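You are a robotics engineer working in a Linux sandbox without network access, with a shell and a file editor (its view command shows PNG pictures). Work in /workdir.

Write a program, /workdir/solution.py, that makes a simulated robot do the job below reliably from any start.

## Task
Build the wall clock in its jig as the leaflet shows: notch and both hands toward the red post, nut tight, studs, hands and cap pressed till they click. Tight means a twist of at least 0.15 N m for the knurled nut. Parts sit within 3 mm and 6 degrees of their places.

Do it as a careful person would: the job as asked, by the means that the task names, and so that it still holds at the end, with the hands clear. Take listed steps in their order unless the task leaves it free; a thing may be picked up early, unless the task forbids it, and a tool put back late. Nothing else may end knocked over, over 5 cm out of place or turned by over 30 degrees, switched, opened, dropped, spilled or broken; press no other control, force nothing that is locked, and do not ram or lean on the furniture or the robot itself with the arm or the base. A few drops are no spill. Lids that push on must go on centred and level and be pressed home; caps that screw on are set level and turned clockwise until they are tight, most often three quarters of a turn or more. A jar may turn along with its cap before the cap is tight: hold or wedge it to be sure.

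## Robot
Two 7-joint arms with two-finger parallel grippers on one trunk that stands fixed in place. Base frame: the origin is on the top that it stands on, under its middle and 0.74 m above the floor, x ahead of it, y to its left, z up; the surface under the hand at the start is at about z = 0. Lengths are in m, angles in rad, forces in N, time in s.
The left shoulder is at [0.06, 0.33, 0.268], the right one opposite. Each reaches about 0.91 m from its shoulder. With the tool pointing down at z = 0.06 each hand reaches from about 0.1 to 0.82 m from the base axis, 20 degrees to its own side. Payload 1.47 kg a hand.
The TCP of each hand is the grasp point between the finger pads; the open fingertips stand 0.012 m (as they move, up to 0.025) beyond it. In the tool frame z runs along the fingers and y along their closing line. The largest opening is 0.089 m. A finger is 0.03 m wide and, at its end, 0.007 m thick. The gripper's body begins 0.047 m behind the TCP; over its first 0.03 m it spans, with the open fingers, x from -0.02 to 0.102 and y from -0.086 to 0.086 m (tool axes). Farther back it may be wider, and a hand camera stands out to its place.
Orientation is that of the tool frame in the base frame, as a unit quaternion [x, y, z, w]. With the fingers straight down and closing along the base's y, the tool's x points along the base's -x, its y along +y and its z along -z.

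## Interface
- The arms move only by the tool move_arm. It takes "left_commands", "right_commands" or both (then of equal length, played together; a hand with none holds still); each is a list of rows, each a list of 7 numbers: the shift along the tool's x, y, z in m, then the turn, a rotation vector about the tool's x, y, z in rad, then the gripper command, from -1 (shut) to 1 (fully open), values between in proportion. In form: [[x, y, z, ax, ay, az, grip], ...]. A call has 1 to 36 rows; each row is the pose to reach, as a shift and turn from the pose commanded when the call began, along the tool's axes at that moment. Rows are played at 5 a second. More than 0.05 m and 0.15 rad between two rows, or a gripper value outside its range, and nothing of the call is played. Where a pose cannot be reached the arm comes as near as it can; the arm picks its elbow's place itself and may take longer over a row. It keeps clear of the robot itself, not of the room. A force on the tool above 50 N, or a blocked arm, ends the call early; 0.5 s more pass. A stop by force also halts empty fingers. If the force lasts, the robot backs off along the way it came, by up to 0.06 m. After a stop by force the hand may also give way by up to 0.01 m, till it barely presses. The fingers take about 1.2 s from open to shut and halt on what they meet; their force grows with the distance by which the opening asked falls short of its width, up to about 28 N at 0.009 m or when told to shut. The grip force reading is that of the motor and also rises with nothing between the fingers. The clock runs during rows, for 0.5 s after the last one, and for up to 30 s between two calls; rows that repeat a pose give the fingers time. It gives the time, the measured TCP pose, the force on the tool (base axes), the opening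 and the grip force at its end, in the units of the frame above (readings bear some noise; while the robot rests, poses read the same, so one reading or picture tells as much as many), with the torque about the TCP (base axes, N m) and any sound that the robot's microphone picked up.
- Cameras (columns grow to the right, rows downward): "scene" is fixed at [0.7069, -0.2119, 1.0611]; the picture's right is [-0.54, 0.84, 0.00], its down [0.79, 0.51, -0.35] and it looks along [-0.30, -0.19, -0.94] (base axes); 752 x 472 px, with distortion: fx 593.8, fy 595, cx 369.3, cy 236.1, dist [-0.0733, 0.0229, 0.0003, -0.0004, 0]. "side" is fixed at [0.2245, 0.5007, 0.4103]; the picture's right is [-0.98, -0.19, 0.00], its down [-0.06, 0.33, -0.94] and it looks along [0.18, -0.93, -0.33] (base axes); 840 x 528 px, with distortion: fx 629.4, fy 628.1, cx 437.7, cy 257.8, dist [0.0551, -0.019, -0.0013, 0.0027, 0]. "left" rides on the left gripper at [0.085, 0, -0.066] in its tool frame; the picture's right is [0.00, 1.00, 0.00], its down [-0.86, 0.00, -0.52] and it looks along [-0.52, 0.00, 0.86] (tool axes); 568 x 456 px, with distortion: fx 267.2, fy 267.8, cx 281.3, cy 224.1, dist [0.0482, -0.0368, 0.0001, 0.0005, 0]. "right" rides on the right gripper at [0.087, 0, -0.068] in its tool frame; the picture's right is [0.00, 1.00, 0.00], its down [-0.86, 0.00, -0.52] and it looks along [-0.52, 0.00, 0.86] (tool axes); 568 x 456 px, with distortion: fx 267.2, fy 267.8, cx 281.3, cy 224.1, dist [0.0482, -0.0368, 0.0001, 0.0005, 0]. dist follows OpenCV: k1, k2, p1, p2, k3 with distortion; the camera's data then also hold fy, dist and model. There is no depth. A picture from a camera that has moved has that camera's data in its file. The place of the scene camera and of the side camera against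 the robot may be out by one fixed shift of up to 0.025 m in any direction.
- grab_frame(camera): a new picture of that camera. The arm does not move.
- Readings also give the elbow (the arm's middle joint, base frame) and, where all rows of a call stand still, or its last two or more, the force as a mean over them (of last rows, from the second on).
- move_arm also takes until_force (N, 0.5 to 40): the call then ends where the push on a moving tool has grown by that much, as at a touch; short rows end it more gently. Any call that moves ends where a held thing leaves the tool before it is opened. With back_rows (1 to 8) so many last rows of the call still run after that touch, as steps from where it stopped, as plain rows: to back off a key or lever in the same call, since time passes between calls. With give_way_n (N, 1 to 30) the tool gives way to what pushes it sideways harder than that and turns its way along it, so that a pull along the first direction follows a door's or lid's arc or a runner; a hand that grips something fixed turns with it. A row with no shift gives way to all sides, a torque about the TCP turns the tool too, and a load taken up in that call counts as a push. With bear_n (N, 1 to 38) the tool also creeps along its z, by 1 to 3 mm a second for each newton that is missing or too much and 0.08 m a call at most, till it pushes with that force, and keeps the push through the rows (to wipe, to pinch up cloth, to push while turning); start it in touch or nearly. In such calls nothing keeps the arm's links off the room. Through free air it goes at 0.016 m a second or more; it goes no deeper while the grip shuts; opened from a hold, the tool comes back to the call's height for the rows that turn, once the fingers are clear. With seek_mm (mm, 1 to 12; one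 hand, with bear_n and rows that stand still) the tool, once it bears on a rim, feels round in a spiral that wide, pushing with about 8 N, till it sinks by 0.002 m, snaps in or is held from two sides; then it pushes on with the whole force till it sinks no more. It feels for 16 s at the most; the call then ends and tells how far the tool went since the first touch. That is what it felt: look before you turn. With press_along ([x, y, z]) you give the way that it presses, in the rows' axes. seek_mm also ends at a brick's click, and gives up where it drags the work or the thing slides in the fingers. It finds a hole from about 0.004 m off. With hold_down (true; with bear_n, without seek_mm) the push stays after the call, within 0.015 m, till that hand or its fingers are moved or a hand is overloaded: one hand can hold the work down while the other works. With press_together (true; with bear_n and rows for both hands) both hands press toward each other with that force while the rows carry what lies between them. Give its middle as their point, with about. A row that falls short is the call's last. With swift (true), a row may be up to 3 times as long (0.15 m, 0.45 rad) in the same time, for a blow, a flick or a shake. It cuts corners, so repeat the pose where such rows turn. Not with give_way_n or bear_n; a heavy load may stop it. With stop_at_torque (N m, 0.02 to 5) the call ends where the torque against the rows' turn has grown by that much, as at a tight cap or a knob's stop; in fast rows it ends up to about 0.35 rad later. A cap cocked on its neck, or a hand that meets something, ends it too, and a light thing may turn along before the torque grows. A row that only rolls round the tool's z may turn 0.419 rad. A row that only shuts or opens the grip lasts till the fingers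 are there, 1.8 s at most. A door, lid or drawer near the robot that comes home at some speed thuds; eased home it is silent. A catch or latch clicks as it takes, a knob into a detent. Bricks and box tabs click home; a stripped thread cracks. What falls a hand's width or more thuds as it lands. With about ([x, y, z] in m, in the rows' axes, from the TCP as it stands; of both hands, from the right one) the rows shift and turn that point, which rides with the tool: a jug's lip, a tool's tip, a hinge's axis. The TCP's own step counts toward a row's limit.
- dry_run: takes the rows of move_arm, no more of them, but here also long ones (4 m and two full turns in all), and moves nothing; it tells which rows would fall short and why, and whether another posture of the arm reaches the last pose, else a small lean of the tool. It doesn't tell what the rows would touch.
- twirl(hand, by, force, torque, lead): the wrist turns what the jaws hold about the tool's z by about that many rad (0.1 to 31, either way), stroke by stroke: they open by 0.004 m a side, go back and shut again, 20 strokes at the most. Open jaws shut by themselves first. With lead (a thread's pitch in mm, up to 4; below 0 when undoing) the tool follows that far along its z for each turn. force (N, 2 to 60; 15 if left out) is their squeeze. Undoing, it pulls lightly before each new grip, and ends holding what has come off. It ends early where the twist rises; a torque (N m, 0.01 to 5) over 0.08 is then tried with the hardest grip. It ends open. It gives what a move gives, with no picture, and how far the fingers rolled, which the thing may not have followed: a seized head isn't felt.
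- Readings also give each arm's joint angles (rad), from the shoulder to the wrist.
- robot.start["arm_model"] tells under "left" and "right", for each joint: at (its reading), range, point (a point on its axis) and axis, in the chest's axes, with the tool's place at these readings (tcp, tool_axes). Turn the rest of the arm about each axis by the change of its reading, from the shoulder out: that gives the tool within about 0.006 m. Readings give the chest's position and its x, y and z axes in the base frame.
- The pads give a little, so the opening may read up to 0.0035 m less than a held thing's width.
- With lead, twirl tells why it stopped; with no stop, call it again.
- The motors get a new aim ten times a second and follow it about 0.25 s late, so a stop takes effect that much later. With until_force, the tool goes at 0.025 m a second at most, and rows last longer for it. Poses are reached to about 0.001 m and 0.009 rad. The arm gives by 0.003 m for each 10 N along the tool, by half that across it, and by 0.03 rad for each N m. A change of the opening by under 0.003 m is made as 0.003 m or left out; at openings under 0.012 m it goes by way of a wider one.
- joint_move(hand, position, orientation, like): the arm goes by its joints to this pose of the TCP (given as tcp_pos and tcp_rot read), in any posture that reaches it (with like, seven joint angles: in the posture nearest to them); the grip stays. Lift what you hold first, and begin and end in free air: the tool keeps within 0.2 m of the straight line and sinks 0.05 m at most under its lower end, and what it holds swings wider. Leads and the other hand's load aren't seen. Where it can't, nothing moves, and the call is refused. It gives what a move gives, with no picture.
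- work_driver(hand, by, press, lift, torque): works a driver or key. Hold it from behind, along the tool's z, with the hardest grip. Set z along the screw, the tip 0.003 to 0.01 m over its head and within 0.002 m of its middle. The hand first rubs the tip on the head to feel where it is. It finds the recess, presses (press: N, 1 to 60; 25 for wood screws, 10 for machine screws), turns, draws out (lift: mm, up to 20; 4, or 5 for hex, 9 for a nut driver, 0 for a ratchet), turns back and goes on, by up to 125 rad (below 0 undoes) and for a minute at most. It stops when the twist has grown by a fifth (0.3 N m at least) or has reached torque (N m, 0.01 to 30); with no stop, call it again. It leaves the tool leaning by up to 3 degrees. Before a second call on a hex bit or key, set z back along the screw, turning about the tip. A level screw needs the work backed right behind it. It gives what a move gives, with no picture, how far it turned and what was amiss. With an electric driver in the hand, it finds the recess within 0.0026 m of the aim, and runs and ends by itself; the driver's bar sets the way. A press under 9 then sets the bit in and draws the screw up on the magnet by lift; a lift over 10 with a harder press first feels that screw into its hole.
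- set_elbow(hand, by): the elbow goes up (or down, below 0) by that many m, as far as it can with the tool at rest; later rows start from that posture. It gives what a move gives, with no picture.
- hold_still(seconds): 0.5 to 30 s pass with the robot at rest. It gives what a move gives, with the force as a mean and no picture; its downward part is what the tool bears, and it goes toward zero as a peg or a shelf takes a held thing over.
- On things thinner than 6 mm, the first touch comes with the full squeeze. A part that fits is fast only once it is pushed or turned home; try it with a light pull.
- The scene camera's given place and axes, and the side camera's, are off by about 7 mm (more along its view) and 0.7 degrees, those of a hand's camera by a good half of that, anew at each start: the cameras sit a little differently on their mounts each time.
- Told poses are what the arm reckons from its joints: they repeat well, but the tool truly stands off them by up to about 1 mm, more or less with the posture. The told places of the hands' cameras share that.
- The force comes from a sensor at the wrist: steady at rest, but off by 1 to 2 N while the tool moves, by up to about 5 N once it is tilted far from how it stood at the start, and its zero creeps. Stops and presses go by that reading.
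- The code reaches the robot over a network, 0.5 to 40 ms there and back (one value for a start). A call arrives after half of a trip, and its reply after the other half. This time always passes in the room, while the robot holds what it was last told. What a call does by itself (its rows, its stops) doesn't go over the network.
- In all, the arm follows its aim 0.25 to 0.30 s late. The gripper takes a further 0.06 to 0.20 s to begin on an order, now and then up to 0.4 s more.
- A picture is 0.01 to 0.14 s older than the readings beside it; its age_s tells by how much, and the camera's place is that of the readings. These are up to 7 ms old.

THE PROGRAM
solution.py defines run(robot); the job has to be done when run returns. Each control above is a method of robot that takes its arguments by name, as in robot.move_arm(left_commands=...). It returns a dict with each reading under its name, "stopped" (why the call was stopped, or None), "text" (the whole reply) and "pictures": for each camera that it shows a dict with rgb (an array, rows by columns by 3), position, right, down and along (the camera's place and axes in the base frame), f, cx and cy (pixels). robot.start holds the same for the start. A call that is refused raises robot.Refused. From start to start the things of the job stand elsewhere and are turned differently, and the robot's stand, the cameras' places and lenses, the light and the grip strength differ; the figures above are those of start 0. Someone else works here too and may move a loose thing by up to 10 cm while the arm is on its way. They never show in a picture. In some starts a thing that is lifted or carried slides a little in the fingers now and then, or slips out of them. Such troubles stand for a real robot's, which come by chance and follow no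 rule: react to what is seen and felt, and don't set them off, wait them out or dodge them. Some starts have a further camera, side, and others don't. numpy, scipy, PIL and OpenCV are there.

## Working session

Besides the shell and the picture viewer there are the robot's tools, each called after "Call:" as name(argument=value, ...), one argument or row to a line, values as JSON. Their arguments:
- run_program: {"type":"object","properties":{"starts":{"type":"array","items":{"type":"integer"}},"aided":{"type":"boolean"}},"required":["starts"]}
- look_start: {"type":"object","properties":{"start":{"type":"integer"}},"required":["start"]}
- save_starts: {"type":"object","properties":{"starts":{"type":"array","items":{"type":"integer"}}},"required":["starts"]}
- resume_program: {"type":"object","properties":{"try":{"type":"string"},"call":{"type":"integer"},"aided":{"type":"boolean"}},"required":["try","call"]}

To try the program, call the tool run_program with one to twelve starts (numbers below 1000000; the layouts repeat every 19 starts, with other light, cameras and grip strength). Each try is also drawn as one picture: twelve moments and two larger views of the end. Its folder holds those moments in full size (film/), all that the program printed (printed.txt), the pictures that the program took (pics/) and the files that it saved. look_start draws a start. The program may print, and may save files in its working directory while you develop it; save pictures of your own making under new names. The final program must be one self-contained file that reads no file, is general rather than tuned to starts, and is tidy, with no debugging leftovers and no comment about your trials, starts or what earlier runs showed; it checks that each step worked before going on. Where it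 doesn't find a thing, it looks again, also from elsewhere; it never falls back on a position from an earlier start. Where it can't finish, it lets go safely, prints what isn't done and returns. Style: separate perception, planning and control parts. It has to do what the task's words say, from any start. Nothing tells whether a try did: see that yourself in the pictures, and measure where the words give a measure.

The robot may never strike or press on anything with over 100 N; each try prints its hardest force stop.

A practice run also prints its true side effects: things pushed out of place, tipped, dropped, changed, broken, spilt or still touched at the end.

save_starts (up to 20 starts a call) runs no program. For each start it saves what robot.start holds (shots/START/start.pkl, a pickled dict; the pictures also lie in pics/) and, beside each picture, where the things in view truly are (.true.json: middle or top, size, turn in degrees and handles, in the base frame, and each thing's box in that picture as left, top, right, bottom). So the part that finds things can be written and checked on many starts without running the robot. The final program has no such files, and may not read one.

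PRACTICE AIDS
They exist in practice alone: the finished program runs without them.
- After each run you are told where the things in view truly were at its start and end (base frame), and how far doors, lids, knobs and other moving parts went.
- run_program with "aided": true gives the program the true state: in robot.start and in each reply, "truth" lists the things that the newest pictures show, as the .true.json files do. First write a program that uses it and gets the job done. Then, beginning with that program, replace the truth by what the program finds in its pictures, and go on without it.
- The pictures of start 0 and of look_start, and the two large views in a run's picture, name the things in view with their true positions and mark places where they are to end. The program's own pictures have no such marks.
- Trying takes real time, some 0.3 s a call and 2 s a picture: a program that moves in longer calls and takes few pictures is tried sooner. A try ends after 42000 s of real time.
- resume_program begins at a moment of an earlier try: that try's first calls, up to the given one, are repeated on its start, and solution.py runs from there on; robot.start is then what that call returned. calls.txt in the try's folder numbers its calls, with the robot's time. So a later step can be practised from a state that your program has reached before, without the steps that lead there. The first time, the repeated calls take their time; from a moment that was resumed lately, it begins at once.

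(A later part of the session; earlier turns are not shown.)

```bash
cd /workdir && cat src/00_head.py src/10_models.py
```

```text
"""Builds the wall clock in its jig with the arm that stands nearer to it.

The file has five parts: geometry and the kit's dimensions, perception, planning, control and the job itself.
Lengths are in metres, angles in radians, forces in newtons. A pose is a 4 x 4 matrix in the base frame.
"""
import copy
import itertools
from dataclasses import dataclass, replace
from functools import cached_property

import cv2
import numpy as np
from scipy import ndimage
from scipy.optimize import least_squares
from scipy.spatial.transform import Rotation
import pickle, time, traceback  #DBG
np.set_printoptions(precision=4, suppress=True, linewidth=250)  #DBG
_LOG = {'file': None, 'n': 0, 't0': time.time(), 't': 0, 'calls': 0}  #DBG
def log(*a):  #DBG
    if _LOG['file'] is None: _LOG['file'] = open('log.txt', 'w', buffering=1)  #DBG
    print('[%d %.0f %.0f]' % (_LOG['calls'], _LOG['t'], time.time() - _LOG['t0']), *a, file=_LOG['file'])  #DBG
def _watch(limit):  #DBG
    import threading, os, ctypes  #DBG
    main = threading.get_ident()  #DBG
    def bark():  #DBG
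        time.sleep(limit); log('WATCHDOG'); ctypes.pythonapi.PyThreadState_SetAsyncExc(ctypes.c_ulong(main), ctypes.py_object(KeyboardInterrupt)); time.sleep(60); os._exit(3)  #DBG
    threading.Thread(target=bark, daemon=True).start()  #DBG
def mm(v): return np.round(np.asarray(v, float) * 1e3, 2)  #DBG

# ======================================================================================================================
# Geometry
# ======================================================================================================================

X, Y, Z = np.eye(3)


class Trouble(Exception):
    """A step could not be done."""


def unit(vector):
    vector = np.asarray(vector, float)
    return vector / np.linalg.norm(vector, axis=-1, keepdims=True)


def wrap(angle):
    return (angle + np.pi) % (2 * np.pi) - np.pi


def make_pose(position=(0, 0, 0), turn=None):
    """The pose with this position and this turn, given as a matrix or as a rotation vector."""
    pose = np.eye(4)
    pose[:3, 3] = position
    if turn is not None:
        turn = np.asarray(turn, float)
        pose[:3, :3] = turn if turn.ndim == 2 else cv2.Rodrigues(turn)[0]
    return pose


def flat_pose(x, y, yaw=0.0, z=0.0):
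    return make_pose((x, y, z), yaw * Z)


def inverse(pose):
    return make_pose(-pose[:3, :3].T @ pose[:3, 3], pose[:3, :3].T)


def place(pose, points):
    """Points given in the frame of a pose, expressed in the frame that the pose is given in."""
    return np.asarray(points, float) @ pose[:3, :3].T + pose[:3, 3]


def shifted(pose, shift):
    return make_pose(shift) @ pose


def turned(pose, point, turn):
    """The pose turned by a rotation vector about a point."""
    point = np.asarray(point, float)
    return make_pose(point, turn) @ make_pose(-point) @ pose


def turn_of(pose):
    return Rotation.from_matrix(pose[..., :3, :3]).as_rotvec()


def yaw_of(pose):
    return np.arctan2(pose[1, 0], pose[0, 0])


def heading(yaw):
    return np.array([np.cos(yaw), np.sin(yaw), 0.0])


def hand_down(position, yaw, lean=0.0):
    """A tool pose with the fingers down and the camera on the side `yaw`; with `lean` the wrist goes that way too."""
    return flat_pose(*position[:2], yaw, position[2]) @ make_pose(turn=lean * Y) @ make_pose(turn=np.pi * X)


@dataclass
class Box:
    pose: np.ndarray
    half: np.ndarray

    @classmethod
    def spanning(cls, frame, low, high):
        low, high = np.array(low, float), np.array(high, float)
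        return cls(frame @ make_pose((low + high) / 2), (high - low) / 2)

    def distance(self, points):
        over = np.abs((points - self.pose[:3, 3]) @ self.pose[:3, :3]) - self.half
        return np.linalg.norm(np.maximum(over, 0), axis=-1) + np.minimum(over.max(-1), 0)

    def crossing(self, start, ways, margin):
        """Where the lines start + t * way enter and leave the solid, grown by the margin."""
        start, ways = (start - self.pose[:3, 3]) @ self.pose[:3, :3], ways @ self.pose[:3, :3] + 1e-12
        ends = np.stack([(side * (self.half + margin) - start) / ways for side in (-1, 1)])
        return ends.min(0).max(-1), ends.max(0).min(-1)


@dataclass
class Column:
    """An upright cylinder."""
    centre: np.ndarray
    radius: float
    low: float
    high: float

    def distance(self, points):
        side = np.hypot(points[..., 0] - self.centre[0], points[..., 1] - self.centre[1]) - self.radius
        ends = np.maximum(self.low - points[..., 2], points[..., 2] - self.high)
        return np.hypot(np.maximum(side, 0), np.maximum(ends, 0)) + np.minimum(np.maximum(side, ends), 0)

    def crossing(self, start, ways, margin):
        enter, leave = round_crossing(start[:2] - self.centre[:2], ways[..., :2], self.radius + margin)
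        ends = np.stack([(height - start[2]) / (ways[..., 2] + 1e-12) for height in (self.low - margin, self.high + margin)])
        return np.maximum(enter, ends.min(0)), np.minimum(leave, ends.max(0))


@dataclass
class Ball:
    centre: np.ndarray
    radius: float

    def distance(self, points):
        return np.linalg.norm(points - self.centre, axis=-1) - self.radius

    def crossing(self, start, ways, margin):
        return round_crossing(start - self.centre, ways, self.radius + margin)


def round_crossing(start, ways, radius):
    """Where lines enter and leave a circle or sphere about the origin; they leave first if they miss it."""
    square = (ways * ways).sum(-1) + 1e-18
    nearest = -(ways @ start) / square
    excess = nearest ** 2 - (start @ start - radius ** 2) / square
    half = np.sign(excess) * np.sqrt(np.abs(excess))
    return nearest - half, nearest + half


def hidden(solids, eye, points, margin):
    """Which points have a solid, grown by the margin, between them and the eye."""
    blocked = np.zeros(np.shape(points)[:-1], bool)
    for solid in solids:
        enter, leave = solid.crossing(eye, points - eye, margin)
        blocked |= (enter < leave) & (enter < 1) & (enter > 0)
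    return blocked


def distance_to(solids, points):
    nearest = np.full(np.shape(points)[:-1], np.inf)
    for solid in solids:
        nearest = np.minimum(nearest, solid.distance(points))
    return nearest


# ----------------------------------------------------------------------------------------------------------------------
# Dimensions. The jig's frame lies on the table under the shaft, with x toward the red post.
# ----------------------------------------------------------------------------------------------------------------------

PLATE_LOW, PLATE_HIGH = (-0.07, -0.07, 0.0), (0.115, 0.07, 0.01)
POSTS = [(x, y) for x in (-0.055, 0.055) for y in (-0.055, 0.055)]
POST_RADIUS, POST_TOP = 0.0059, 0.0663
RED_POST, RED_POST_RADIUS, RED_POST_TOP = (0.098, 0.0), 0.0039, 0.08
HOUSING_HALF, POCKET_HALF, HOUSING_TOP = 0.0358, 0.0288, 0.057
MOVEMENT_HALF, MOVEMENT_TOP = 0.028, 0.061
SHAFT_STEPS = [(0.004, 0.085), (0.0027, 0.093), (0.0018, 0.1), (0.0012, 0.105)]  # radius and top of each step
THREAD_TOP, SHAFT_TIP = SHAFT_STEPS[0][1], SHAFT_STEPS[-1][1]

BOARD_HALF, BOARD_TOP, RIDGE_TOP = (0.08, 0.125), 0.014, 0.022
BOARD_HOLES = [(-0.058, y) for y in (0.052, 0.0, -0.052, -0.104)]
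RIDGES = [((0.052, y), 0.003) for y in (0.102, 0.058, -0.01, -0.052)]  # middle and half width; all are 0.036 long
RIDGES += [((-0.005, y), 0.005) for y in (0.1, 0.048)] + [((-0.005, y), 0.003) for y in (-0.063, -0.103)]

FACE_RADIUS, FACE_THICKNESS = 0.1, 0.006
NOTCH_ROOT, NOTCH_HALF_WIDTH = 0.093, 0.005
STUD_HOLES = [0.08 * heading(quarter * np.pi / 2) for quarter in range(4)]
STAND_RADIUS, STAND_TOP = 0.045, 0.04

LEAFLET_HALF_WIDTH, LEAFLET_TOP, LEAFLET_SLOPE = 0.21, 0.265, 0.62  # its frame lies under its lower edge


@dataclass(frozen=True)
class Part:
    """A part that goes on the shaft. Its frame lies in its underside, at the hole, with x toward its long end."""
    name: str
    radius: float
    hole: float
    height: float
    seat: float  # height of its underside in the finished clock
    slot: tuple = None  # x, y and yaw on the parts board
    pinch: tuple = None  # x and z of the fingertips that take it from there
    blade: tuple = ()  # half of the outline of its long end


HANGER = Part("hanger", 0.01, 0.0043, 0.002, 0.061, (-0.005, -0.062, -np.pi / 2), (0.021, -0.002),
              ((-0.01, 0.004), (-0.004, 0.01), (0.046, 0.01), (0.052, 0.004)))
RUBBER = Part("rubber washer", 0.0105, 0.0044, 0.003, 0.063, (-0.005, 0.1, 0.0), (0.0, -0.002))
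BRASS = Part("brass washer", 0.01, 0.0043, 0.002, 0.072, (-0.005, 0.048, 0.0), (0.0, -0.003))
NUT = Part("nut", 0.0125, 0.004, 0.009, 0.074)
HOUR = Part("hour hand", 0.007, 0.0026, 0.007, 0.086, (0.052, 0.09, -np.pi / 2), (0.0, 0.001),
            ((-0.015, 0.0043), (0.004, 0.003), (0.036, 0.0055), (0.051, 0.0)))
MINUTE = Part("minute hand", 0.007, 0.00175, 0.007, 0.093, (0.052, -0.02, -np.pi / 2), (0.0, 0.001),
              ((-0.015, 0.0043), (0.004, 0.003), (0.05, 0.004), (0.071, 0.0)))
CAP = Part("cap", 0.0065, 0.0015, 0.011, 0.1)
FACE = Part("clock face", FACE_RADIUS, 0.0046, FACE_THICKNESS, 0.066)
BOARD_PARTS = (HANGER, RUBBER, BRASS, HOUR, MINUTE)


@dataclass(frozen=True)
class Body:
    """A small turned part that lies about loose: convex pieces, each given as rings of radius and height."""
    name: str
    pieces: tuple

    def rings(self, piece):
        angles = np.arange(24) * np.pi / 12
        return np.array([(radius * np.cos(angle), radius * np.sin(angle), z) for radius, z in piece for angle in angles])

    def underside(self, pose):
        return min(place(pose, self.rings(piece))[:, 2].min() for piece in self.pieces)

    @property
    def width(self):
        return 2 * max(radius for radius, _ in self.pieces[0])

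    @property
    def height(self):
        return max(z for _, z in self.pieces[0])

    @property
    def middle(self):
        return self.height / 2 * Z

    @property
    def reach(self):
        return max(np.hypot(radius, z - self.middle[2]) for piece in self.pieces for radius, z in piece)


STUD_PIN = 0.006
STUD_BODY = Body("stud", (((0.006, 0.0), (0.006, 0.0088), (0.0048, 0.01), (0.005, 0.0012)),
                          ((0.0024, 0.0), (0.0024, -0.0046), (0.0013, -0.006))))
NUT_BODY = Body("nut", (((0.0125, 0.0), (0.0125, 0.009)),))
CAP_BODY = Body("cap", (((0.0065, 0.0), (0.0065, 0.009), (0.0045, 0.011), (0.005, 0.002)),))


@dataclass(eq=False)
class Item:
    """A loose part and where it lies."""
    body: Body
    pose: np.ndarray
    attempts: int = 0

    @property
    def centre(self):
        return place(self.pose, self.body.middle)

    @property
    def axis(self):
        return self.pose[:3, 2]

    @property
    def ball(self):
        return Ball(self.centre, self.body.reach)


@dataclass
class Load:
    """What the hand holds: a Part or a Body, its pose in the tool frame, the opening, and where the tool took it."""
    thing: object
    held: np.ndarray
    width: float
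    origin: np.ndarray

    def balls(self):
        """Spheres that fill it, in the tool frame."""
        thing = self.thing
        if isinstance(thing, Body):
            rows = [(0, 0, thing.height / 2, thing.height / 2)]
        else:
            rows = [(x, 0, 0.003, 0.004) for x in np.arange(thing.blade[0][0], thing.blade[-1][0], 0.008)] if thing.blade else []
        rows = np.reshape(rows, (-1, 4))
        return np.c_[place(self.held, rows[:, :3]), rows[:, 3]]


CAMERA_PLACE, CAMERA_SLANT = (0.086, 0.0, -0.067), 0.543  # in the tool frame; it looks past the fingertips
FULL_OPENING = 0.089
FINGER_HALF_WIDTH = 0.015


def fingertip(opening):
    """How far the fingertips stand beyond the TCP."""
    return float(np.interp(opening, [0, 0.008, 0.025, 0.04, 0.06, 0.089], [0.0244, 0.025, 0.0252, 0.0241, 0.021, 0.0124]))


def gripper_balls(opening):
    """Spheres that fill the gripper, in the tool frame; those of the fingers come first."""
    tip, half = fingertip(opening), opening / 2
    rows = []
    for side, (back, radius) in itertools.product((-1, 1), ((0.003, 0.0035), (0.009, 0.0035), (0.018, 0.006),
                                                           (0.027, 0.006), (0.036, 0.006), (0.045, 0.008))):
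        rows += [(x, side * (half + radius), tip - back, radius)
                 for x in np.linspace(-1, 1, 6 if radius < 0.005 else 4) * (FINGER_HALF_WIDTH - 0.85 * radius)]
    joint, knuckle = np.array([half + 0.01, tip - 0.055]), np.array([0.043 + 0.362 * opening, -0.043 - 0.36 * opening])
    for side, x, share in itertools.product((-1, 1), (-0.006, 0.006), np.linspace(0, 1, 4)):
        y, z = joint + share * (knuckle - joint)
        rows.append((x, side * y, z, 0.01))
    rows += [(x, y, -0.063, 0.013) for x in (-0.01, 0.01) for y in (-0.036, -0.012, 0.012, 0.036)]
    rows += [(0, y, z, 0.028) for y in (-0.021, 0.021) for z in (-0.085, -0.11, -0.135)]
    rows += [(-0.043, y, z, 0.012) for y in (-0.007, 0.007) for z in (-0.093, -0.117)]
    rows += [(0.087, 0, -0.087, 0.023), (0.058, 0, -0.112, 0.012)]
    rows += [(0, 0, z, 0.04) for z in (-0.17, -0.21, -0.25)]
    return np.array(rows)


def jig_solids(jig):
    return [Box.spanning(jig, PLATE_LOW, PLATE_HIGH),
            Box.spanning(jig, (-HOUSING_HALF, -HOUSING_HALF, 0), (HOUSING_HALF, HOUSING_HALF, HOUSING_TOP)),
            Box.spanning(jig, (-MOVEMENT_HALF, -MOVEMENT_HALF, 0), (MOVEMENT_HALF, MOVEMENT_HALF, MOVEMENT_TOP)),
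            Column(jig[:2, 3], 0.004, 0, SHAFT_TIP),
            Column(place(jig, (*RED_POST, 0)), RED_POST_RADIUS, 0, RED_POST_TOP),
            *[Column(place(jig, (*post, 0)), POST_RADIUS, 0, POST_TOP) for post in POSTS]]


def board_solids(board):
    return [Box.spanning(board, (-BOARD_HALF[0], -BOARD_HALF[1], 0), (*BOARD_HALF, BOARD_TOP)),
            *[Box.spanning(board, (x - 0.018, y - half, 0), (x + 0.018, y + half, RIDGE_TOP)) for (x, y), half in RIDGES]]


def part_solids(part, pose):
    solids = [Column(pose[:2, 3], part.radius, pose[2, 3], pose[2, 3] + part.height)]
    if part.blade:
        xs, ys = zip(*part.blade)
        solids.append(Box.spanning(pose, (min(xs), -max(ys), 0), (max(xs), max(ys), 0.002)))
    return solids
```

```bash
cd /workdir && cat src/40_control.py src/45_rig.py
```

```text
# ======================================================================================================================
# Control
# ======================================================================================================================

class Arm:
    """Moves one arm and keeps its latest readings."""

    def __init__(self, robot, side):
        self.robot, self.side = robot, side
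        self.reply = robot.start
        self.kinematics = Kinematics(robot.start, side)
        self.planner = Planner(self.kinematics)
        self.aim = self.pose
        self.grip = self.grip_for(self.opening)
        self.snaps = 0  # how many have been heard
        self.lost_load = False

    @property
    def pose(self):
        return make_pose(self.reading("tcp_pos"), Rotation.from_quat(self.reading("tcp_rot")).as_matrix())

    @property
    def posture(self):
        return self.reading("joint angles")

    @property
    def opening(self):
        return float(self.reading("gripper_width"))

    @property
    def force(self):
        return self.reading("wrist_force")

    def reading(self, name):
        return np.array(self.reply[f"{self.side}_{name}"], float)

    @staticmethod
    def grip_for(opening):
        return float(np.clip(2 * opening / FULL_OPENING - 1, -1, 1))

    def call(self, control, aim, **arguments):
        """Runs a control and keeps track of the commanded pose, from which the next rows count."""
        _LOG['calls'] += 1  #DBG
        self.reply = getattr(self.robot, control)(**arguments)
        _LOG['t'] = self.reply['t']  #DBG
        self.snaps += "snap" in str(self.reply.get("heard"))
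        miss = np.eye(4) if aim is None else inverse(aim) @ self.pose
        off_course = np.linalg.norm(miss[:3, 3]) > 0.0016 or np.linalg.norm(turn_of(miss)) > 0.02
        self.aim = self.pose if aim is None or off_course else aim
        log('   ', control, {k: v for k, v in arguments.items() if 'commands' not in k and k not in ('position', 'orientation', 'like', 'hand')} or '', 'p', mm(self.pose[:3, 3]), 'OFF %s %.3f' % (mm(miss[:3, 3]), np.linalg.norm(turn_of(miss))) if off_course else '', 'F', self.force, 'w', mm(self.opening), ' | '.join(l for l in self.reply['text'].split('\n') if not l.startswith(('t:', 'left_', 'right_', 'chest')) and 'joints allow' not in l))  #DBG
        if 'hook' in _LOG: _LOG['hook'](self)  #DBG
        return self.reply

    def play(self, poses, **options):
        """Passes the poses, one a row."""
        back = inverse(self.aim)
        rows = [[*map(float, (back @ pose)[:3, 3]), *map(float, turn_of(back @ pose)), self.grip] for pose in poses]
        return self.call("move_arm", poses[-1], **{f"{self.side}_commands": rows}, **options)

    def line(self, target, stride=0.03, swing=0.12, about=(0, 0, 0)):
        """Poses that lead from the commanded pose to the target while the tool's point `about` goes straight."""
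        start, end = self.aim @ make_pose(about), target @ make_pose(about)
        step = inverse(start) @ end
        shift, turn = step[:3, 3], turn_of(step)
        count = int(np.ceil(max(np.linalg.norm(shift) / stride, np.linalg.norm(turn) / swing, 1)))
        count = max(min(count, 34), int(np.linalg.norm(shift) / 0.04) + 1, int(np.linalg.norm(turn) / 0.13) + 1)
        return [start @ make_pose(shift * share, turn * share) @ make_pose(-np.array(about))
                for share in np.arange(1, count + 1) / count]

    def move(self, target, stride=0.03, swing=0.12, about=(0, 0, 0), rest=0, **options):
        """Goes straight to the target pose and tells whether it got there."""
        poses = self.line(target, stride, swing, about)
        reply = self.play(poses + poses[-1:] * rest, **options)
        return not reply["stopped"] and np.linalg.norm(self.pose[:3, 3] - target[:3, 3]) < 0.003

    def shift(self, shift, **options):
        return self.move(shifted(self.aim, shift), **options)

    def settle(self, target, away, tolerance=0.00025, about=(0, 0, 0)):
        """Comes up to the target from `away` again and again until the tool's point `about` lands squarely on it."""
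        axis, wanted = unit(away), place(target, about)
        aim = target
        for attempt in range(8):
            self.play(self.line(shifted(aim, away)) + [aim, aim])
            miss = place(self.pose, about) - wanted
            across = miss - axis * (miss @ axis)
            if np.linalg.norm(across) < tolerance * (1 + attempt / 6):
                break
            aim = shifted(aim, -across * (0.8 if np.linalg.norm(across) > 0.0006 else 0.35))
        return miss

    def touch(self, shift, force=3.0, stride=0.001):
        """Feels along the shift and tells whether it met something."""
        target = shifted(self.aim, shift)
        start = self.aim
        touched = bool(self.play(self.line(target, stride), until_force=force)["stopped"])
        if touched:
            way = unit(shift)
            self.aim = shifted(start, way * ((self.pose[:3, 3] - start[:3, 3]) @ way))
        return touched

    def press(self, force, travel):
        """Bears down from a touch, step by step and without sideways load, then eases off.

        It ends at a snap, at the force, or when the tool has sunk by `travel`."""
        start, unloaded = self.aim, self.force
        compliance = self.kinematics.compliance(self.posture)
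        load, snaps = np.zeros(3), self.snaps
        for _ in range(20):
            aim = shifted(self.aim, compliance @ (load * (0.7, 0.7, 0) - 4 * Z))
            reply = self.play([aim] * 3)
            load, snapped = self.force - unloaded, self.snaps > snaps
            log('  press', load, mm(self.pose[:3, 3] - start[:3, 3]), snapped)  #DBG
            if reply["stopped"]:
                break
            self.aim = aim
            if snapped or load[2] > force or start[2, 3] - self.pose[2, 3] > travel:
                break
        self.move(start, stride=0.005)

    def seek(self):
        """Lets the tool feel round for a hole on whose rim its load stands."""
        self.play([self.aim] * 3, bear_n=5, seek_mm=3)
        self.aim = self.pose

    def set_opening(self, opening):
        self.grip = self.grip_for(opening)
        self.play([self.aim])

    def wait(self, seconds=0.6):
        self.call("hold_still", self.aim, seconds=seconds)

    def follow(self, route, target):
        """Passes the postures of a route by joint moves and ends at the target pose; a refused leg is halved."""
        stops = []
        for first, last in zip(route, route[1:]):
            ends = self.kinematics.forward(np.linspace(first, last, 5))[:, :3, 3]
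            length = np.linalg.norm(np.diff(ends, axis=0), axis=1).sum()
            sag = min(ends[0, 2], ends[-1, 2]) - ends[:, 2].min()
            count = int(max(length / 0.4, np.abs(last - first)[:6].max() / 1.3, min(sag / 0.02, 2))) + 1
            stops += list(np.linspace(first, last, count + 1)[1:])
        for _ in range(len(stops) + 30):
            pose = self.kinematics.forward(stops[0])[0] if len(stops) > 1 else target
            try:
                self.call("joint_move", pose, hand=self.side, position=[*map(float, pose[:3, 3])],
                          orientation=[*map(float, Rotation.from_matrix(pose[:3, :3]).as_quat())],
                          like=[*map(float, stops[0])])
            except self.robot.Refused as refusal:
                log('refused', refusal, self.posture, stops[0])  #DBG
                if np.abs(stops[0] - self.posture).max() < 0.15:
                    return False
                stops.insert(0, (stops[0] + self.posture) / 2)
                continue
            stray = np.abs(self.posture - stops.pop(0)).max()
            if stray > 0.25: log('POSTURE differs', stray, self.posture)  #DBG
            if self.reply["stopped"] or (stops and stray > 0.6):
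                return False
            if not stops:
                return True
        return False

    def picture(self, camera=None):
        camera = camera or self.side
        _LOG['calls'] += 1  #DBG
        self.grabbed = self.robot.grab_frame(camera=camera)  #DBG
        return self.grabbed["pictures"][camera]  #DBG
        return self.robot.grab_frame(camera=camera)["pictures"][camera]


class Rig:
    """The working arm with its camera and its load, moving among the things on the bench."""

    SIGHTING_OFFSETS = [(-0.05, 0, 0), (-0.03, 0.04, 0), (-0.03, -0.04, 0), (0, 0.045, 0), (0, -0.045, 0), (0, 0, -0.01)]

    def __init__(self, arm, bench):
        self.arm, self.bench = arm, bench
        self.mount = np.eye(4)
        self.load = None
        self.snaps_at_take = 0

    @property
    def load_pose(self):
        return self.arm.pose @ self.load.held

    def balls(self, opening=None):
        balls = gripper_balls(self.arm.opening if opening is None else opening)
        return balls if self.load is None else np.r_[balls, self.load.balls()]

    def rate(self, chains, margin=0.004, opening=None, solids=None):
        """For each chain of poses, the cost of passing it, and the postures along it."""
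        solids = self.bench.obstacles() if solids is None else solids
        rated = self.arm.planner.postures(chains, self.balls(opening), solids, self.arm.posture, margin) if len(chains) else []
        return np.array([cost for cost, _ in rated]), [postures for _, postures in rated]

    def go(self, chains, margin=0.004, bias=0.0, opening=None, solids=None):
        """Goes to the start of the best chain of poses that the arm can pass, and tells which it is, or None."""
        costs, postures = self.rate(chains, margin, opening, solids)
        costs = costs + bias
        for index in np.argsort(costs)[:min(4, np.isfinite(costs).sum())]:
            for _ in range(2):
                route = self.arm.planner.path(self.arm.posture, postures[index][0], self.balls(), self.bench.obstacles())
                if route is None:
                    log('no path', index)  #DBG
                    break
                arrived = self.arm.follow(route, chains[index][0])
                self.check_load()
                if arrived:
                    return index
        log('NO WAY', len(chains), np.isfinite(costs).sum())  #DBG
        return None

    def reach(self, chains, place_name, **options):
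        index = self.go(chains, **options)
        if index is None:
            raise Trouble(f"the arm found no way to {place_name}")
        return index

    def rise(self, height):
        """Lifts the tool until the fingertips stand at least at this height."""
        missing = height - lowest_corner(self.arm.aim)
        if missing > 0.002:
            self.arm.shift(missing * Z, stride=0.02)

    # Looking

    def view(self, name='v'):
        self.arm.wait(0.5)
        view = View(self.arm.picture(), self.mount, self.arm.pose, self.arm.opening)
        _snap(self, name)  #DBG
        return view

    def arm_solids(self):
        """The whole arm as it stands, for the pictures of a fixed camera."""
        centres, radii = self.arm.kinematics.balls(self.arm.posture, gripper_balls(self.arm.opening)[-23:])
        return self.arm.planner.own_base + self.bench.other_arm + [Ball(*ball) for ball in zip(centres[0], radii)]

    def screens(self, but=None):
        """What may hide a thing from the hand camera."""
        return self.bench.room()[1:4] + self.bench.things(but) + self.bench.other_arm + self.arm.planner.own_base

    def look_at(self, target, distance, azimuths=ALL_ROUND, elevations=(1.3,), but=None, name='v'):
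        """A view of a target from one of these directions, earlier elevations preferred, or None."""
        options = [(viewpoint(target, distance, azimuth, elevation), 0.4 * rank)
                   for rank, elevation in enumerate(elevations) for azimuth in azimuths]
        screens = self.screens(but)
        options = [(pose, bias) for pose, bias in options if not hidden(screens, place(pose, CAMERA_PLACE), target[None], 0.004)[0]]
        if self.go([[pose] for pose, _ in options], 0.008, np.array([bias for _, bias in options])) is None:
            return None
        return self.view(name)

    def look_twice(self, target, distance, elevations, but=None, name='v'):
        """Views of a target from two sides, as far as the arm gets there."""
        first = self.look_at(target, distance, ALL_ROUND, elevations, but, name)
        if first is None:
            return []
        away = first.eye - target
        azimuths = np.arctan2(away[1], away[0]) + np.array([1.0, -1.0, 1.5, -1.5, 2.1, -2.1])
        second = self.look_at(target, distance, azimuths, elevations, but, name)
        return [first] if second is None else [first, second]

    # Taking and setting down

    def approach(self, grasps, but, margin, bias=0.0):
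        """Brings the open hand over the best of the grasps. Gives that grasp and two views of the part, or None."""
        solids = self.bench.obstacles(but)
        costs = np.array([grasp.cost for grasp in grasps]) + bias
        for opening in {grasp.width + grasp.gap for grasp in grasps}:
            group = [index for index, grasp in enumerate(grasps) if grasp.width + grasp.gap == opening]
            costs[group] += self.rate([grasps[index].chain() for index in group], margin, opening, solids)[0]
        for index in np.argsort(costs)[:min(3, np.isfinite(costs).sum())]:
            grasp = grasps[index]
            self.arm.set_opening(grasp.width + grasp.gap)
            chains = [[grasp.back(0.055) @ make_pose(offset), grasp.back(0.04) @ make_pose(np.array(offset) / 2), *grasp.chain()]
                      for offset in self.SIGHTING_OFFSETS]
            if self.go(chains, margin, 0.3 * np.arange(len(chains)), grasp.width + grasp.gap, solids) is not None:
                aside = self.view('aside')
                if not self.arm.move(grasp.back(0.025), until_force=6):
                    raise Trouble("the hand met something on its way to a part")
                return grasp, [aside, self.view('hover')]
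        return None

    def take(self, grasp, thing, pose, surface=False, squeeze=0.0):
        """Lowers the hand into a grasp, shuts it to the opening `squeeze` and lifts the thing that lies at the pose.

        With `surface` the fingertips first feel for what it lies on."""
        arm, way = self.arm, grasp.tool[:3, 2]
        arm.settle(grasp.back(0.015), -0.005 * way, 0.0004)
        touched = arm.touch((0.02 if surface else 0.015) * way, 2.5 if surface else 4, 0.002)
        short = (grasp.tool[:3, 3] - arm.pose[:3, 3]) @ way
        log('  take: touched', touched, 'short', mm(short))  #DBG
        if short > 0.0025:
            arm.move(grasp.back(0.04))
            raise Trouble(f"the fingers met something above the {thing.name}")
        if surface:
            arm.shift(-(0.001 if touched else 0.005) * way)
        arm.set_opening(squeeze)
        arm.wait(0.5)
        origin, caught = arm.pose, -0.0035 < arm.opening - grasp.width < 0.0025
        if caught:
            self.load, self.snaps_at_take = Load(thing, squared(inverse(origin) @ pose), arm.opening, origin), arm.snaps
            log('  held', mm((inverse(origin) @ pose)[:3, 3]), mm(arm.opening))  #DBG
        else:
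            arm.set_opening(grasp.width + grasp.gap)
        arm.move(grasp.back(0.035), stride=0.012)
        if not caught:
            raise Trouble(f"the fingers missed the {thing.name}")
        self.check_load()

    def check_load(self):
        """Raises Trouble if what the hand held has left it."""
        if self.load is not None and (self.arm.opening < self.load.width - 0.003 or self.arm.lost_load):
            name, self.load = self.load.thing.name, None
            raise Trouble(f"the {name} slipped out of the fingers")

    def release(self, gap=0.008):
        width, self.load = self.load.width, None
        self.arm.set_opening(width + gap)

    def set_down(self, tools, solids=None, bias=0.0):
        """Puts the load down with the tool at the best of these poses, and tells where it then lies."""
        chains = [[tool @ make_pose(-0.04 * Z), shifted(tool, 0.006 * Z)] for tool in tools]
        tool = tools[self.reach(chains, "a place to set its load down", margin=0.0, bias=bias, solids=solids)]
        self.arm.move(shifted(tool, 0.008 * Z), until_force=5)
        self.arm.touch(-0.011 * Z, 2.5)
        self.check_load()
        pose = self.load_pose
        self.release()
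        self.arm.move(self.arm.aim @ make_pose(-0.04 * Z))
        return pose

    # Fitting

    def insert(self, seat, search, start, force=2.5, seek=False, tries=9):
        """Lowers the load from the height `start` to its seat, trying offsets until it has passed all barriers."""
        arm, offset = self.arm, np.zeros(3)
        for _ in range(tries):
            above = seat @ flat_pose(*offset, start - seat[2, 3])
            arm.settle(above @ inverse(self.load.held), 0.004 * Z, about=self.load.held[:3, 3])
            self.check_load()
            landed = inverse(seat) @ self.load_pose
            for _ in range(3):
                touched = arm.touch((seat[2, 3] - 0.002 - self.load_pose[2, 3]) * Z, force)
                height = self.load_pose[2, 3]
                if not touched or height < seat[2, 3] + 0.008 or search.explains(height):
                    break
            log('  insert', self.load.thing.name, 'offset', mm(landed[:2, 3]), round(np.degrees(yaw_of(landed)), 2), 'stop', mm(height), touched)  #DBG
            if seek and not search.is_through(height):
                arm.seek()
                log('  seek', mm((inverse(seat) @ self.load_pose)[:2, 3]), mm(self.load_pose[2, 3]))  #DBG
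            self.check_load()
            if search.is_through(self.load_pose[2, 3]):
                return
            if 'peek' in _LOG: _LOG['peek']('stopped')  #DBG
            offset = search.stopped((*landed[:2, 3], yaw_of(landed)), height)
            arm.shift((start - self.load_pose[2, 3]) * Z, stride=0.005)
        raise Trouble(f"the {self.load.thing.name} did not go on")

    def press_home(self, top, opening, yaws=ALL_ROUND):
        """Presses with the fingertips on a part whose top is at this point, and tells whether it clicked."""
        arm, snaps = self.arm, self.arm.snaps
        tools = [hand_down(top + fingertip(opening) * Z, yaw) for yaw in yaws]
        arm.set_opening(opening)
        nearest = min(tools, key=lambda tool: np.linalg.norm(turn_of(inverse(tool) @ arm.aim)))
        step = inverse(nearest) @ arm.aim
        if np.linalg.norm(step[:2, 3]) > 0.005 or np.linalg.norm(turn_of(step)) > 0.3:
            chains = [[shifted(tool, 0.03 * Z), shifted(tool, 0.004 * Z)] for tool in tools]
            nearest = tools[self.reach(chains, "a part that is to be pressed", margin=0.001)]
        arm.settle(shifted(nearest, 0.014 * Z), 0.005 * Z, 0.0004)
        for _ in range(2):
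            touched = arm.touch((nearest[2, 3] - 0.004 - arm.aim[2, 3]) * Z, 2.5)
            if not touched or arm.pose[2, 3] < nearest[2, 3] + 0.003:
                break
        log('  press from', mm(arm.pose[:3, 3] - nearest[:3, 3]), touched)  #DBG
        if touched:
            arm.press(40, 0.007)
        arm.move(shifted(nearest, 0.03 * Z))
        return arm.snaps > snaps
```

```bash
cd /workdir && cat src/47_scout.py src/60_debug.py dev/strict.py dev/lg.sh
```

```text
class Scout:
    """Takes the hand camera where it is needed to find and measure things, and enters them on the bench's map."""

    def __init__(self, rig):
        self.rig, self.bench = rig, rig.bench
        self.missing = [STUD_BODY] * 4 + [NUT_BODY, CAP_BODY]  # loose parts that have yet to be found
        self.scene_mount, self.scene_quality = None, 0.45

    def calibrate(self):
        """Measures the jig and, with it, how the hand camera sits on its mount. Gives the views that it took."""
        rig, bench, views = self.rig, self.bench, []
        overview = rig.look_at(place(bench.jig, (0.02, 0, 0.11)), 0.24, elevations=(1.4, 1.2), name='over')
        if overview is not None:
            turns = np.radians(np.arange(-15, 16, 1.5))
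            bench.jig = search([overview], JIG_MARKS, (-0.07, -0.07), (0.07, 0.07), turns, bench.jig, 0.003)[0][1]
        first = yaw_of(rig.arm.pose)
        for quarter in range(4):
            azimuths = first + quarter * np.pi / 2 + np.array([0.0, -0.3, 0.3])
            target = place(bench.jig, (0.012, 0.012, 0.068)) + (0.045 - 0.03 * quarter) * heading(azimuths[0] + np.pi / 2)
            views.append(rig.look_at(target, 0.19, azimuths, (1.3, 1.05) if quarter % 2 else (0.95, 1.2), name='jig'))
        views = [view for view in views if view is not None]
        if len(views) >= 3:
            guess = best_turn(views, jig_outline(), bench.jig, np.radians(np.arange(-21, 22, 3)), 27, jig_solids)
            if self.adopt_calibration(*calibrate(views, guess)):
                return views
        raise Trouble("the jig could not be measured")

    def adopt_calibration(self, mount, jig, support):
        log('calib', mm(mount[:3, 3]), np.degrees(turn_of(mount)), mm(jig[:3, 3]), np.degrees(yaw_of(jig)), support)  #DBG
        if support > 0.7:
            self.rig.mount, self.bench.jig, self.bench.shaft = mount, jig, jig
        return support > 0.7

    def survey(self, views=(), low=Bench.AREA_LOW, high=Bench.AREA_HIGH, sweep=0):
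        """Adds views from above until the open spots of a part of the work area have been seen twice.

        Each later sweep looks from other sides and from lower down."""
        bench, rig, views = self.bench, self.rig, list(views)
        solids = rig.screens() + ([leaflet_solid(bench.jig @ flat_pose(0.25, 0))] if bench.leaflet is None else [])
        spots = bench.surface(0.025, low, high).reshape(-1, 3) + 0.012 * Z
        spots = spots[distance_to(solids, spots) > 0.005]
        targets = [np.linspace(start + 0.13, end - 0.13, int((end - start) / 0.18) + 1) for start, end in zip(low, high)]
        poses = [viewpoint(place(bench.jig, target), 0.3 - 0.04 * min(sweep, 1), azimuth + 0.4 * sweep, (1.4, 1.05, 0.8)[sweep % 3])
                 for azimuth in np.arange(6) * np.pi / 3 for target in lattice(*targets, 0.0)]
        poses = [pose for pose, cost in zip(poses, rig.rate([[pose] for pose in poses], 0.015)[0]) if cost < 1.8]

        def covered(view):
            return view.sees(spots, solids, 0.004) & (np.linalg.norm(spots - view.eye, axis=1) < 0.42)

        example = views[0] if views else rig.view()
        covers = [covered(example.moved_to(pose)) for pose in poses]
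        seen = sum(covered(view) * 1 for view in views) + np.zeros(len(spots))
        for _ in range(min(9, len(poses))):
            gains = np.array([np.mean(cover * np.select([seen == 0, seen == 1], [1.0, 0.4])) for cover in covers])
            if gains.max() < 0.02:
                break
            picks = np.argsort(-gains)[:8]
            index = rig.go([[poses[pick]] for pick in picks], 0.015, -4 * gains[picks] / gains.max())
            if index is None:
                break
            views.append(rig.view('survey'))
            poses.pop(picks[index])
            seen += covers.pop(picks[index])
            log('survey', gains[picks[index]], np.mean(seen == 0), np.mean(seen == 1))  #DBG
        return views

    def take_stock(self, views):
        """Finds the leaflet, the parts board, the face and the loose parts."""
        bench = self.bench
        for sweep in range(3):
            views = self.survey(views if sweep == 0 else (), sweep=sweep)
            if sweep == 0 and not self.adopt_calibration(*calibrate(views, bench.jig, (4, 0))):
                views = [view.remounted(self.rig.mount) for view in views]
            if bench.leaflet is None:
                leaflet, support = find_leaflet(views, bench.jig, jig_solids(bench.jig))
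                log('leaflet', mm(place(inverse(bench.jig), leaflet[:3, 3])), support)  #DBG
                bench.leaflet = leaflet if support > 0.3 else None
            if bench.board is None:
                self.enter_board(views)
            if bench.face is None:
                self.enter_face(views)
            if bench.board is not None and bench.face is not None:
                self.enter_items(views)
                if not self.missing or sweep > 0:
                    return
        raise Trouble("the parts board or the clock face was not found")

    def enter_board(self, views):
        bench = self.bench
        board, support = find_board(views, bench.jig, Bench.AREA_LOW, Bench.AREA_HIGH, jig_solids(bench.jig))
        log('board', mm(place(inverse(bench.jig), board[:3, 3])), support)  #DBG
        if support > 0.45:
            bench.board = board
            bench.waiting = {part: board @ flat_pose(*part.slot, RIDGE_TOP) for part in bench.waiting or BOARD_PARTS}

    def enter_face(self, views):
        bench = self.bench
        face, support = find_face(views, bench.jig, Bench.AREA_LOW, Bench.AREA_HIGH, jig_solids(bench.jig))
        log('face', mm(place(inverse(bench.jig), face[:3, 3])), np.degrees(yaw_of(inverse(bench.jig) @ face)), support)  #DBG
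        if support > 0.55:
            bench.face = face
            bench.stand = face[:2, 3] if bench.stand is None else bench.stand

    def enter_items(self, views, low=Bench.AREA_LOW, high=Bench.AREA_HIGH):
        for item in find_items(views, self.bench.surface(0.002, low, high), self.rig.screens(), self.missing, self.bench.loose):
            self.bench.loose.append(item)
            self.missing.remove(item.body)
        log('missing', [body.name for body in self.missing])  #DBG

    def look_for(self, body, near=None):
        """Searches for a loose part, first round the point where it was last seen and then everywhere."""
        areas = [(Bench.AREA_LOW, Bench.AREA_HIGH, sweep) for sweep in range(3)]
        if near is not None:
            middle = place(inverse(self.bench.jig), near)[:2]
            areas = [(middle - 0.135, middle + 0.135, sweep) for sweep in range(2)] + areas
        count = self.missing.count(body)
        for low, high, sweep in areas:
            self.enter_items(self.survey((), low, high, sweep), low, high)
            if self.missing.count(body) < count:
                return
        raise Trouble(f"a {body.name} was not found")

    def lose(self, item):
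        self.bench.loose.remove(item)
        self.missing.append(item.body)

    def inspect(self, item):
        """Measures a loose part from close by and tells whether it is still there."""
        views = self.rig.look_twice(item.centre, 0.15, (1.1, 1.35, 0.8), name='inspect')
        level = self.bench.level_under(item)
        pose, mismatch = locate_body(views, item.body, item.centre, level, self.rig.screens() + self.bench.neighbours(item))
        log('inspect', item.body.name, len(views), mm(place(pose, item.body.middle) - item.centre), pose[:3, 2], mismatch)  #DBG
        _tell(self.rig, item.body, pose)  #DBG
        if mismatch < MISMATCH_LIMIT:
            item.pose = pose
        return mismatch < MISMATCH_LIMIT

    def measure_face(self):
        """Measures the face on its stand from close by; if it is not where it was, searches for it."""
        bench = self.bench
        for sweep in range(3):
            views = self.rig.look_twice(bench.face[:3, 3] + 0.006 * Z, 0.21, (1.3, 1.1), name='face')
            solids = self.rig.screens(bench.face)
            disc, _ = best_fit(views, disc_outline(), [bench.face], (0.01, 0.01, 0.001, 1e-6, 1e-6, 1e-6), solids)
            face, support = fit_face(views, turn_to_notch(views, disc, solids), solids)
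            log('face', mm(place(inverse(bench.jig), face[:3, 3])), np.degrees(turn_of(inverse(bench.jig) @ face)), support)  #DBG
            _tell(self.rig, 'face', face)  #DBG
            if support > 0.6:
                bench.face = flat_pose(*face[:2, 3], yaw_of(face), face[2, 3])
                return
            self.enter_face(self.survey(sweep=sweep))
        raise Trouble("the clock face was not found on its stand")

    def measure_dial(self, views):
        """Measures the face in the jig and tells the share of its edges that was found."""
        bench = self.bench
        guess = shifted(bench.face_seat, FACE_THICKNESS * Z) if bench.dial is None else bench.dial
        solids = bench.fittings + jig_solids(bench.jig)[3:5] + ([Ball(self.rig.load_pose[:3, 3], 0.013)] if self.rig.load else [])
        dial, support = fit_face(views, guess, solids, (0.002, 0.002, 0.002, 0.005, 0.005, 0.01), 4)
        log('dial', mm(place(inverse(bench.jig), dial[:3, 3])), np.degrees(turn_of(inverse(bench.jig) @ dial)), support)  #DBG
        return dial, support

    def measure_shaft(self, stack):
        """Measures the shaft from two sides of where the hand hovers over it."""
        rig, bench, views = self.rig, self.bench, []
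        over = rig.arm.aim
        for offset in ((-0.045, -0.03, -0.005), (-0.015, 0.045, -0.005)):
            if rig.rate([[over @ make_pose(offset)]])[0][0] < np.inf and rig.arm.move(over @ make_pose(offset)):
                views.append(rig.view('shaft'))
        rig.arm.move(over)
        rig.check_load()
        shaft, support = locate_shaft(views, bench.shaft, stack, [])
        log('shaft', mm(place(inverse(bench.jig), shaft[:3, 3])), support, len(views))  #DBG
        if support > 0.5 and len(views) == 2 and np.linalg.norm((shaft - bench.jig)[:2, 3]) < 0.003:
            bench.shaft = flat_pose(*shaft[:2, 3], yaw_of(bench.jig))

    def align_scene_camera(self):
        """Corrects the fixed camera's place by the jig, if it now sees the jig better than before."""
        view, jig = View(self.rig.arm.picture("scene")), self.bench.jig
        _snap(self.rig, 'scene')  #DBG
        solids = jig_solids(jig) + self.rig.arm_solids()
        seen, support = fit_outline([view], jig_outline(), jig, solids, (0.02, 0.02, 0.015, 1e-6, 1e-6, 0.015), 24)
        quality = support * np.mean(view.sees(place(jig, ring(0.06, POST_TOP)), self.rig.arm_solids()))
        log('scene', mm((seen - jig)[:3, 3]), np.degrees(yaw_of(inverse(jig) @ seen)), support, quality)  #DBG
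        if quality > self.scene_quality:
            self.scene_mount, self.scene_quality = inverse(view.told) @ jig @ inverse(seen) @ view.told, quality

    def sight_held_face(self):
        """Corrects the face's pose in the fingers if the fixed camera shows that it has slid."""
        rig = self.rig
        if self.scene_mount is None:
            return
        rig.arm.wait(0.5)
        view, expected = View(rig.arm.picture("scene"), self.scene_mount), rig.load_pose @ make_pose(FACE_THICKNESS * Z)
        _snap(self.rig, 'heldface')  #DBG
        face, support = fit_face([view], expected, rig.arm_solids(), (0.005, 0.005, 1e-6, 1e-6, 1e-6, 0.05), 6)
        slide = inverse(expected) @ face
        log('held face', mm(slide[:3, 3]), np.degrees(yaw_of(slide)), support, 'at', mm(place(inverse(self.bench.jig), face[:3, 3])))  #DBG
        _tell(self.rig, 'face', expected)  #DBG
        if support > 0.6 and np.linalg.norm(slide[:2, 3]) + 0.1 * abs(yaw_of(slide)) > 0.002:
            rig.load.held = rig.load.held @ slide

    def sight_load(self):
        """Corrects the pose of a small part in the fingers if the hand camera shows that it has slid."""
        rig, view = self.rig, self.rig.view('held')
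        thing = rig.load.thing
        if isinstance(thing, Part):
            pose, support = fit_outline([view], part_outline(thing), rig.load_pose, (), (0.002, 0.002, 0.001, 0.01, 0.01, 0.03 if thing.blade else 1e-4), 3, margin=0.0)
            log('in hand', thing.name, mm((inverse(view.tool) @ pose - rig.load.held)[:3, 3]), np.degrees(turn_of(inverse(rig.load_pose) @ pose)), support)  #DBG
        _tell(rig, thing, rig.load_pose)  #DBG
def _snap(rig, name):  #DBG
    a = rig.arm; r = a.grabbed; cam = next(iter(r['pictures'])); _LOG['truth'] = r.get('truth')  #DBG
    ld = rig.load  #DBG
    pickle.dump({'pic': dict(r['pictures'][cam]), 'tool': a.pose if cam == a.side else None, 'tool_': a.pose, 'w': a.opening, 'truth': r.get('truth'), 'q': a.posture, 'mount': rig.mount if cam == a.side else np.eye(4), 'jig': rig.bench.jig, 'shaft': rig.bench.shaft, 'load': ld and (ld.thing.name, ld.held)}, open('%04d_%s.pkl' % (_LOG['calls'], name), 'wb'))  #DBG
_NAMES = {'hanger': ('steel hanger', (.021, 0, .001)), 'rubber washer': ('rubber washer', (0, 0, .0015)), 'brass washer': ('brass washer', (0, 0, .001)), 'nut': ('knurled nut', (0, 0, .0045)), 'hour hand': ('short hour hand', (.018, 0, .0035)), 'minute hand': ('long minute hand', (.028, 0, .0035)), 'cap': ('white cap', (0, 0, .0055)), 'stud': ('hour stud', (0, 0, .002)), 'face': ('poured clock face', (0, 0, -.003)), 'clock face': ('poured clock face', (0, 0, .003))}  #DBG
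def _tell(rig, thing, pose):  #DBG
    name, off = _NAMES[getattr(thing, 'name', thing)]; c = place(pose, off)  #DBG
    ts = [t for t in _LOG.get('truth') or [] if t['name'] == name]  #DBG
    if not ts: return log('    TRUTH', name, 'not shown') if _LOG.get('truth') is not None else None  #DBG
    t = min(ts, key=lambda t: np.linalg.norm(t['centre'] - c)); d = np.array(t['centre']) - c  #DBG
    log('    TRUTH', name, 'minus expected: tool', mm(d @ rig.arm.pose[:3, :3]).round(1), 'jig', mm(d @ rig.bench.jig[:3, :3]).round(1), 'yaw', round(np.degrees(wrap(np.radians(t['yaw'] + 90) - yaw_of(pose)))), 'tilt', t['tilt'], round(np.degrees(np.arccos(np.clip(pose[2, 2], -1, 1)))), t['foot_top_z'])  #DBG
def _watch_over(job):  #DBG
    def hook(a):  #DBG
        if a is not job.arm: return  #DBG
        c, r = a.kinematics.balls(a.posture, np.zeros((0, 4))); b = job.bench; s = b.room() + b.things()  #DBG
        g = np.array([x.distance(c[0]) - r for x in s]); i, j = np.unravel_index(g.argmin(), g.shape)  #DBG
        if g.min() < 0.004: log('LINK CLOSE', mm(g.min()), 'solid', i, 'ball', j, a.posture)  #DBG
    def peek(name):  #DBG
        job.arm.picture('scene' if job.rig.load and job.rig.load.thing is FACE else None); _snap(job.rig, name)  #DBG
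        if job.rig.load: _tell(job.rig, job.rig.load.thing, job.rig.load_pose)  #DBG
    _LOG['hook'] = hook; _LOG['peek'] = peek  #DBG
def _save(job, number, name):  #DBG
    log('STEP', number, name)  #DBG
    names = {id(v): k for k, v in globals().items() if isinstance(v, (Part, Body)) or (isinstance(v, type) and v.__module__ == Job.__module__)}  #DBG
    names[id(job.robot)] = 'robot'  #DBG
    class P(pickle.Pickler):  #DBG
        def persistent_id(s, o): return names.get(id(o))  #DBG
    if job.arm is None: return  #DBG
    reply = job.arm.reply; job.arm.grabbed = None; job.arm.reply = {k: v for k, v in reply.items() if k != 'pictures'}  #DBG
    with open('state_%02d.pk' % number, 'wb') as f: P(f).dump((job, number, _LOG['calls']))  #DBG
def _restore(robot, path):  #DBG
    class U(pickle.Unpickler):  #DBG
        def persistent_load(s, k): return robot if k == 'robot' else globals()[k]  #DBG
    job, _LOG['from'], _LOG['calls'] = U(open(path, 'rb')).load(); _watch_over(job)  #DBG
    return job  #DBG
def run(robot):  #DBG
    _watch(2400)  #DBG
    try:  #DBG
        job = _restore(robot, RESUME) if 'RESUME' in globals() else Job(robot)  #DBG
        for shortfall in job.build(): print('Not done:', shortfall); log('NOT DONE', shortfall)  #DBG
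        log('END'); job.arm.picture('scene'); _snap(job.rig, 'end')  #DBG
    except BaseException: log(traceback.format_exc()); print('EXC')  #DBG
_LOG['strict']=True
#!/bin/bash
# lg.sh run [from-step] : the log without plain calls
grep -v -E '^\[[0-9 ]+\]     (move_arm|joint_move|hold_still)|  press \[|survey 0' runs/$1/log.txt | awk -v s="$2" 'BEGIN{on=(s=="")} index($0,"STEP " s " "){on=1} on' | cut -c1-${W:-190}
```

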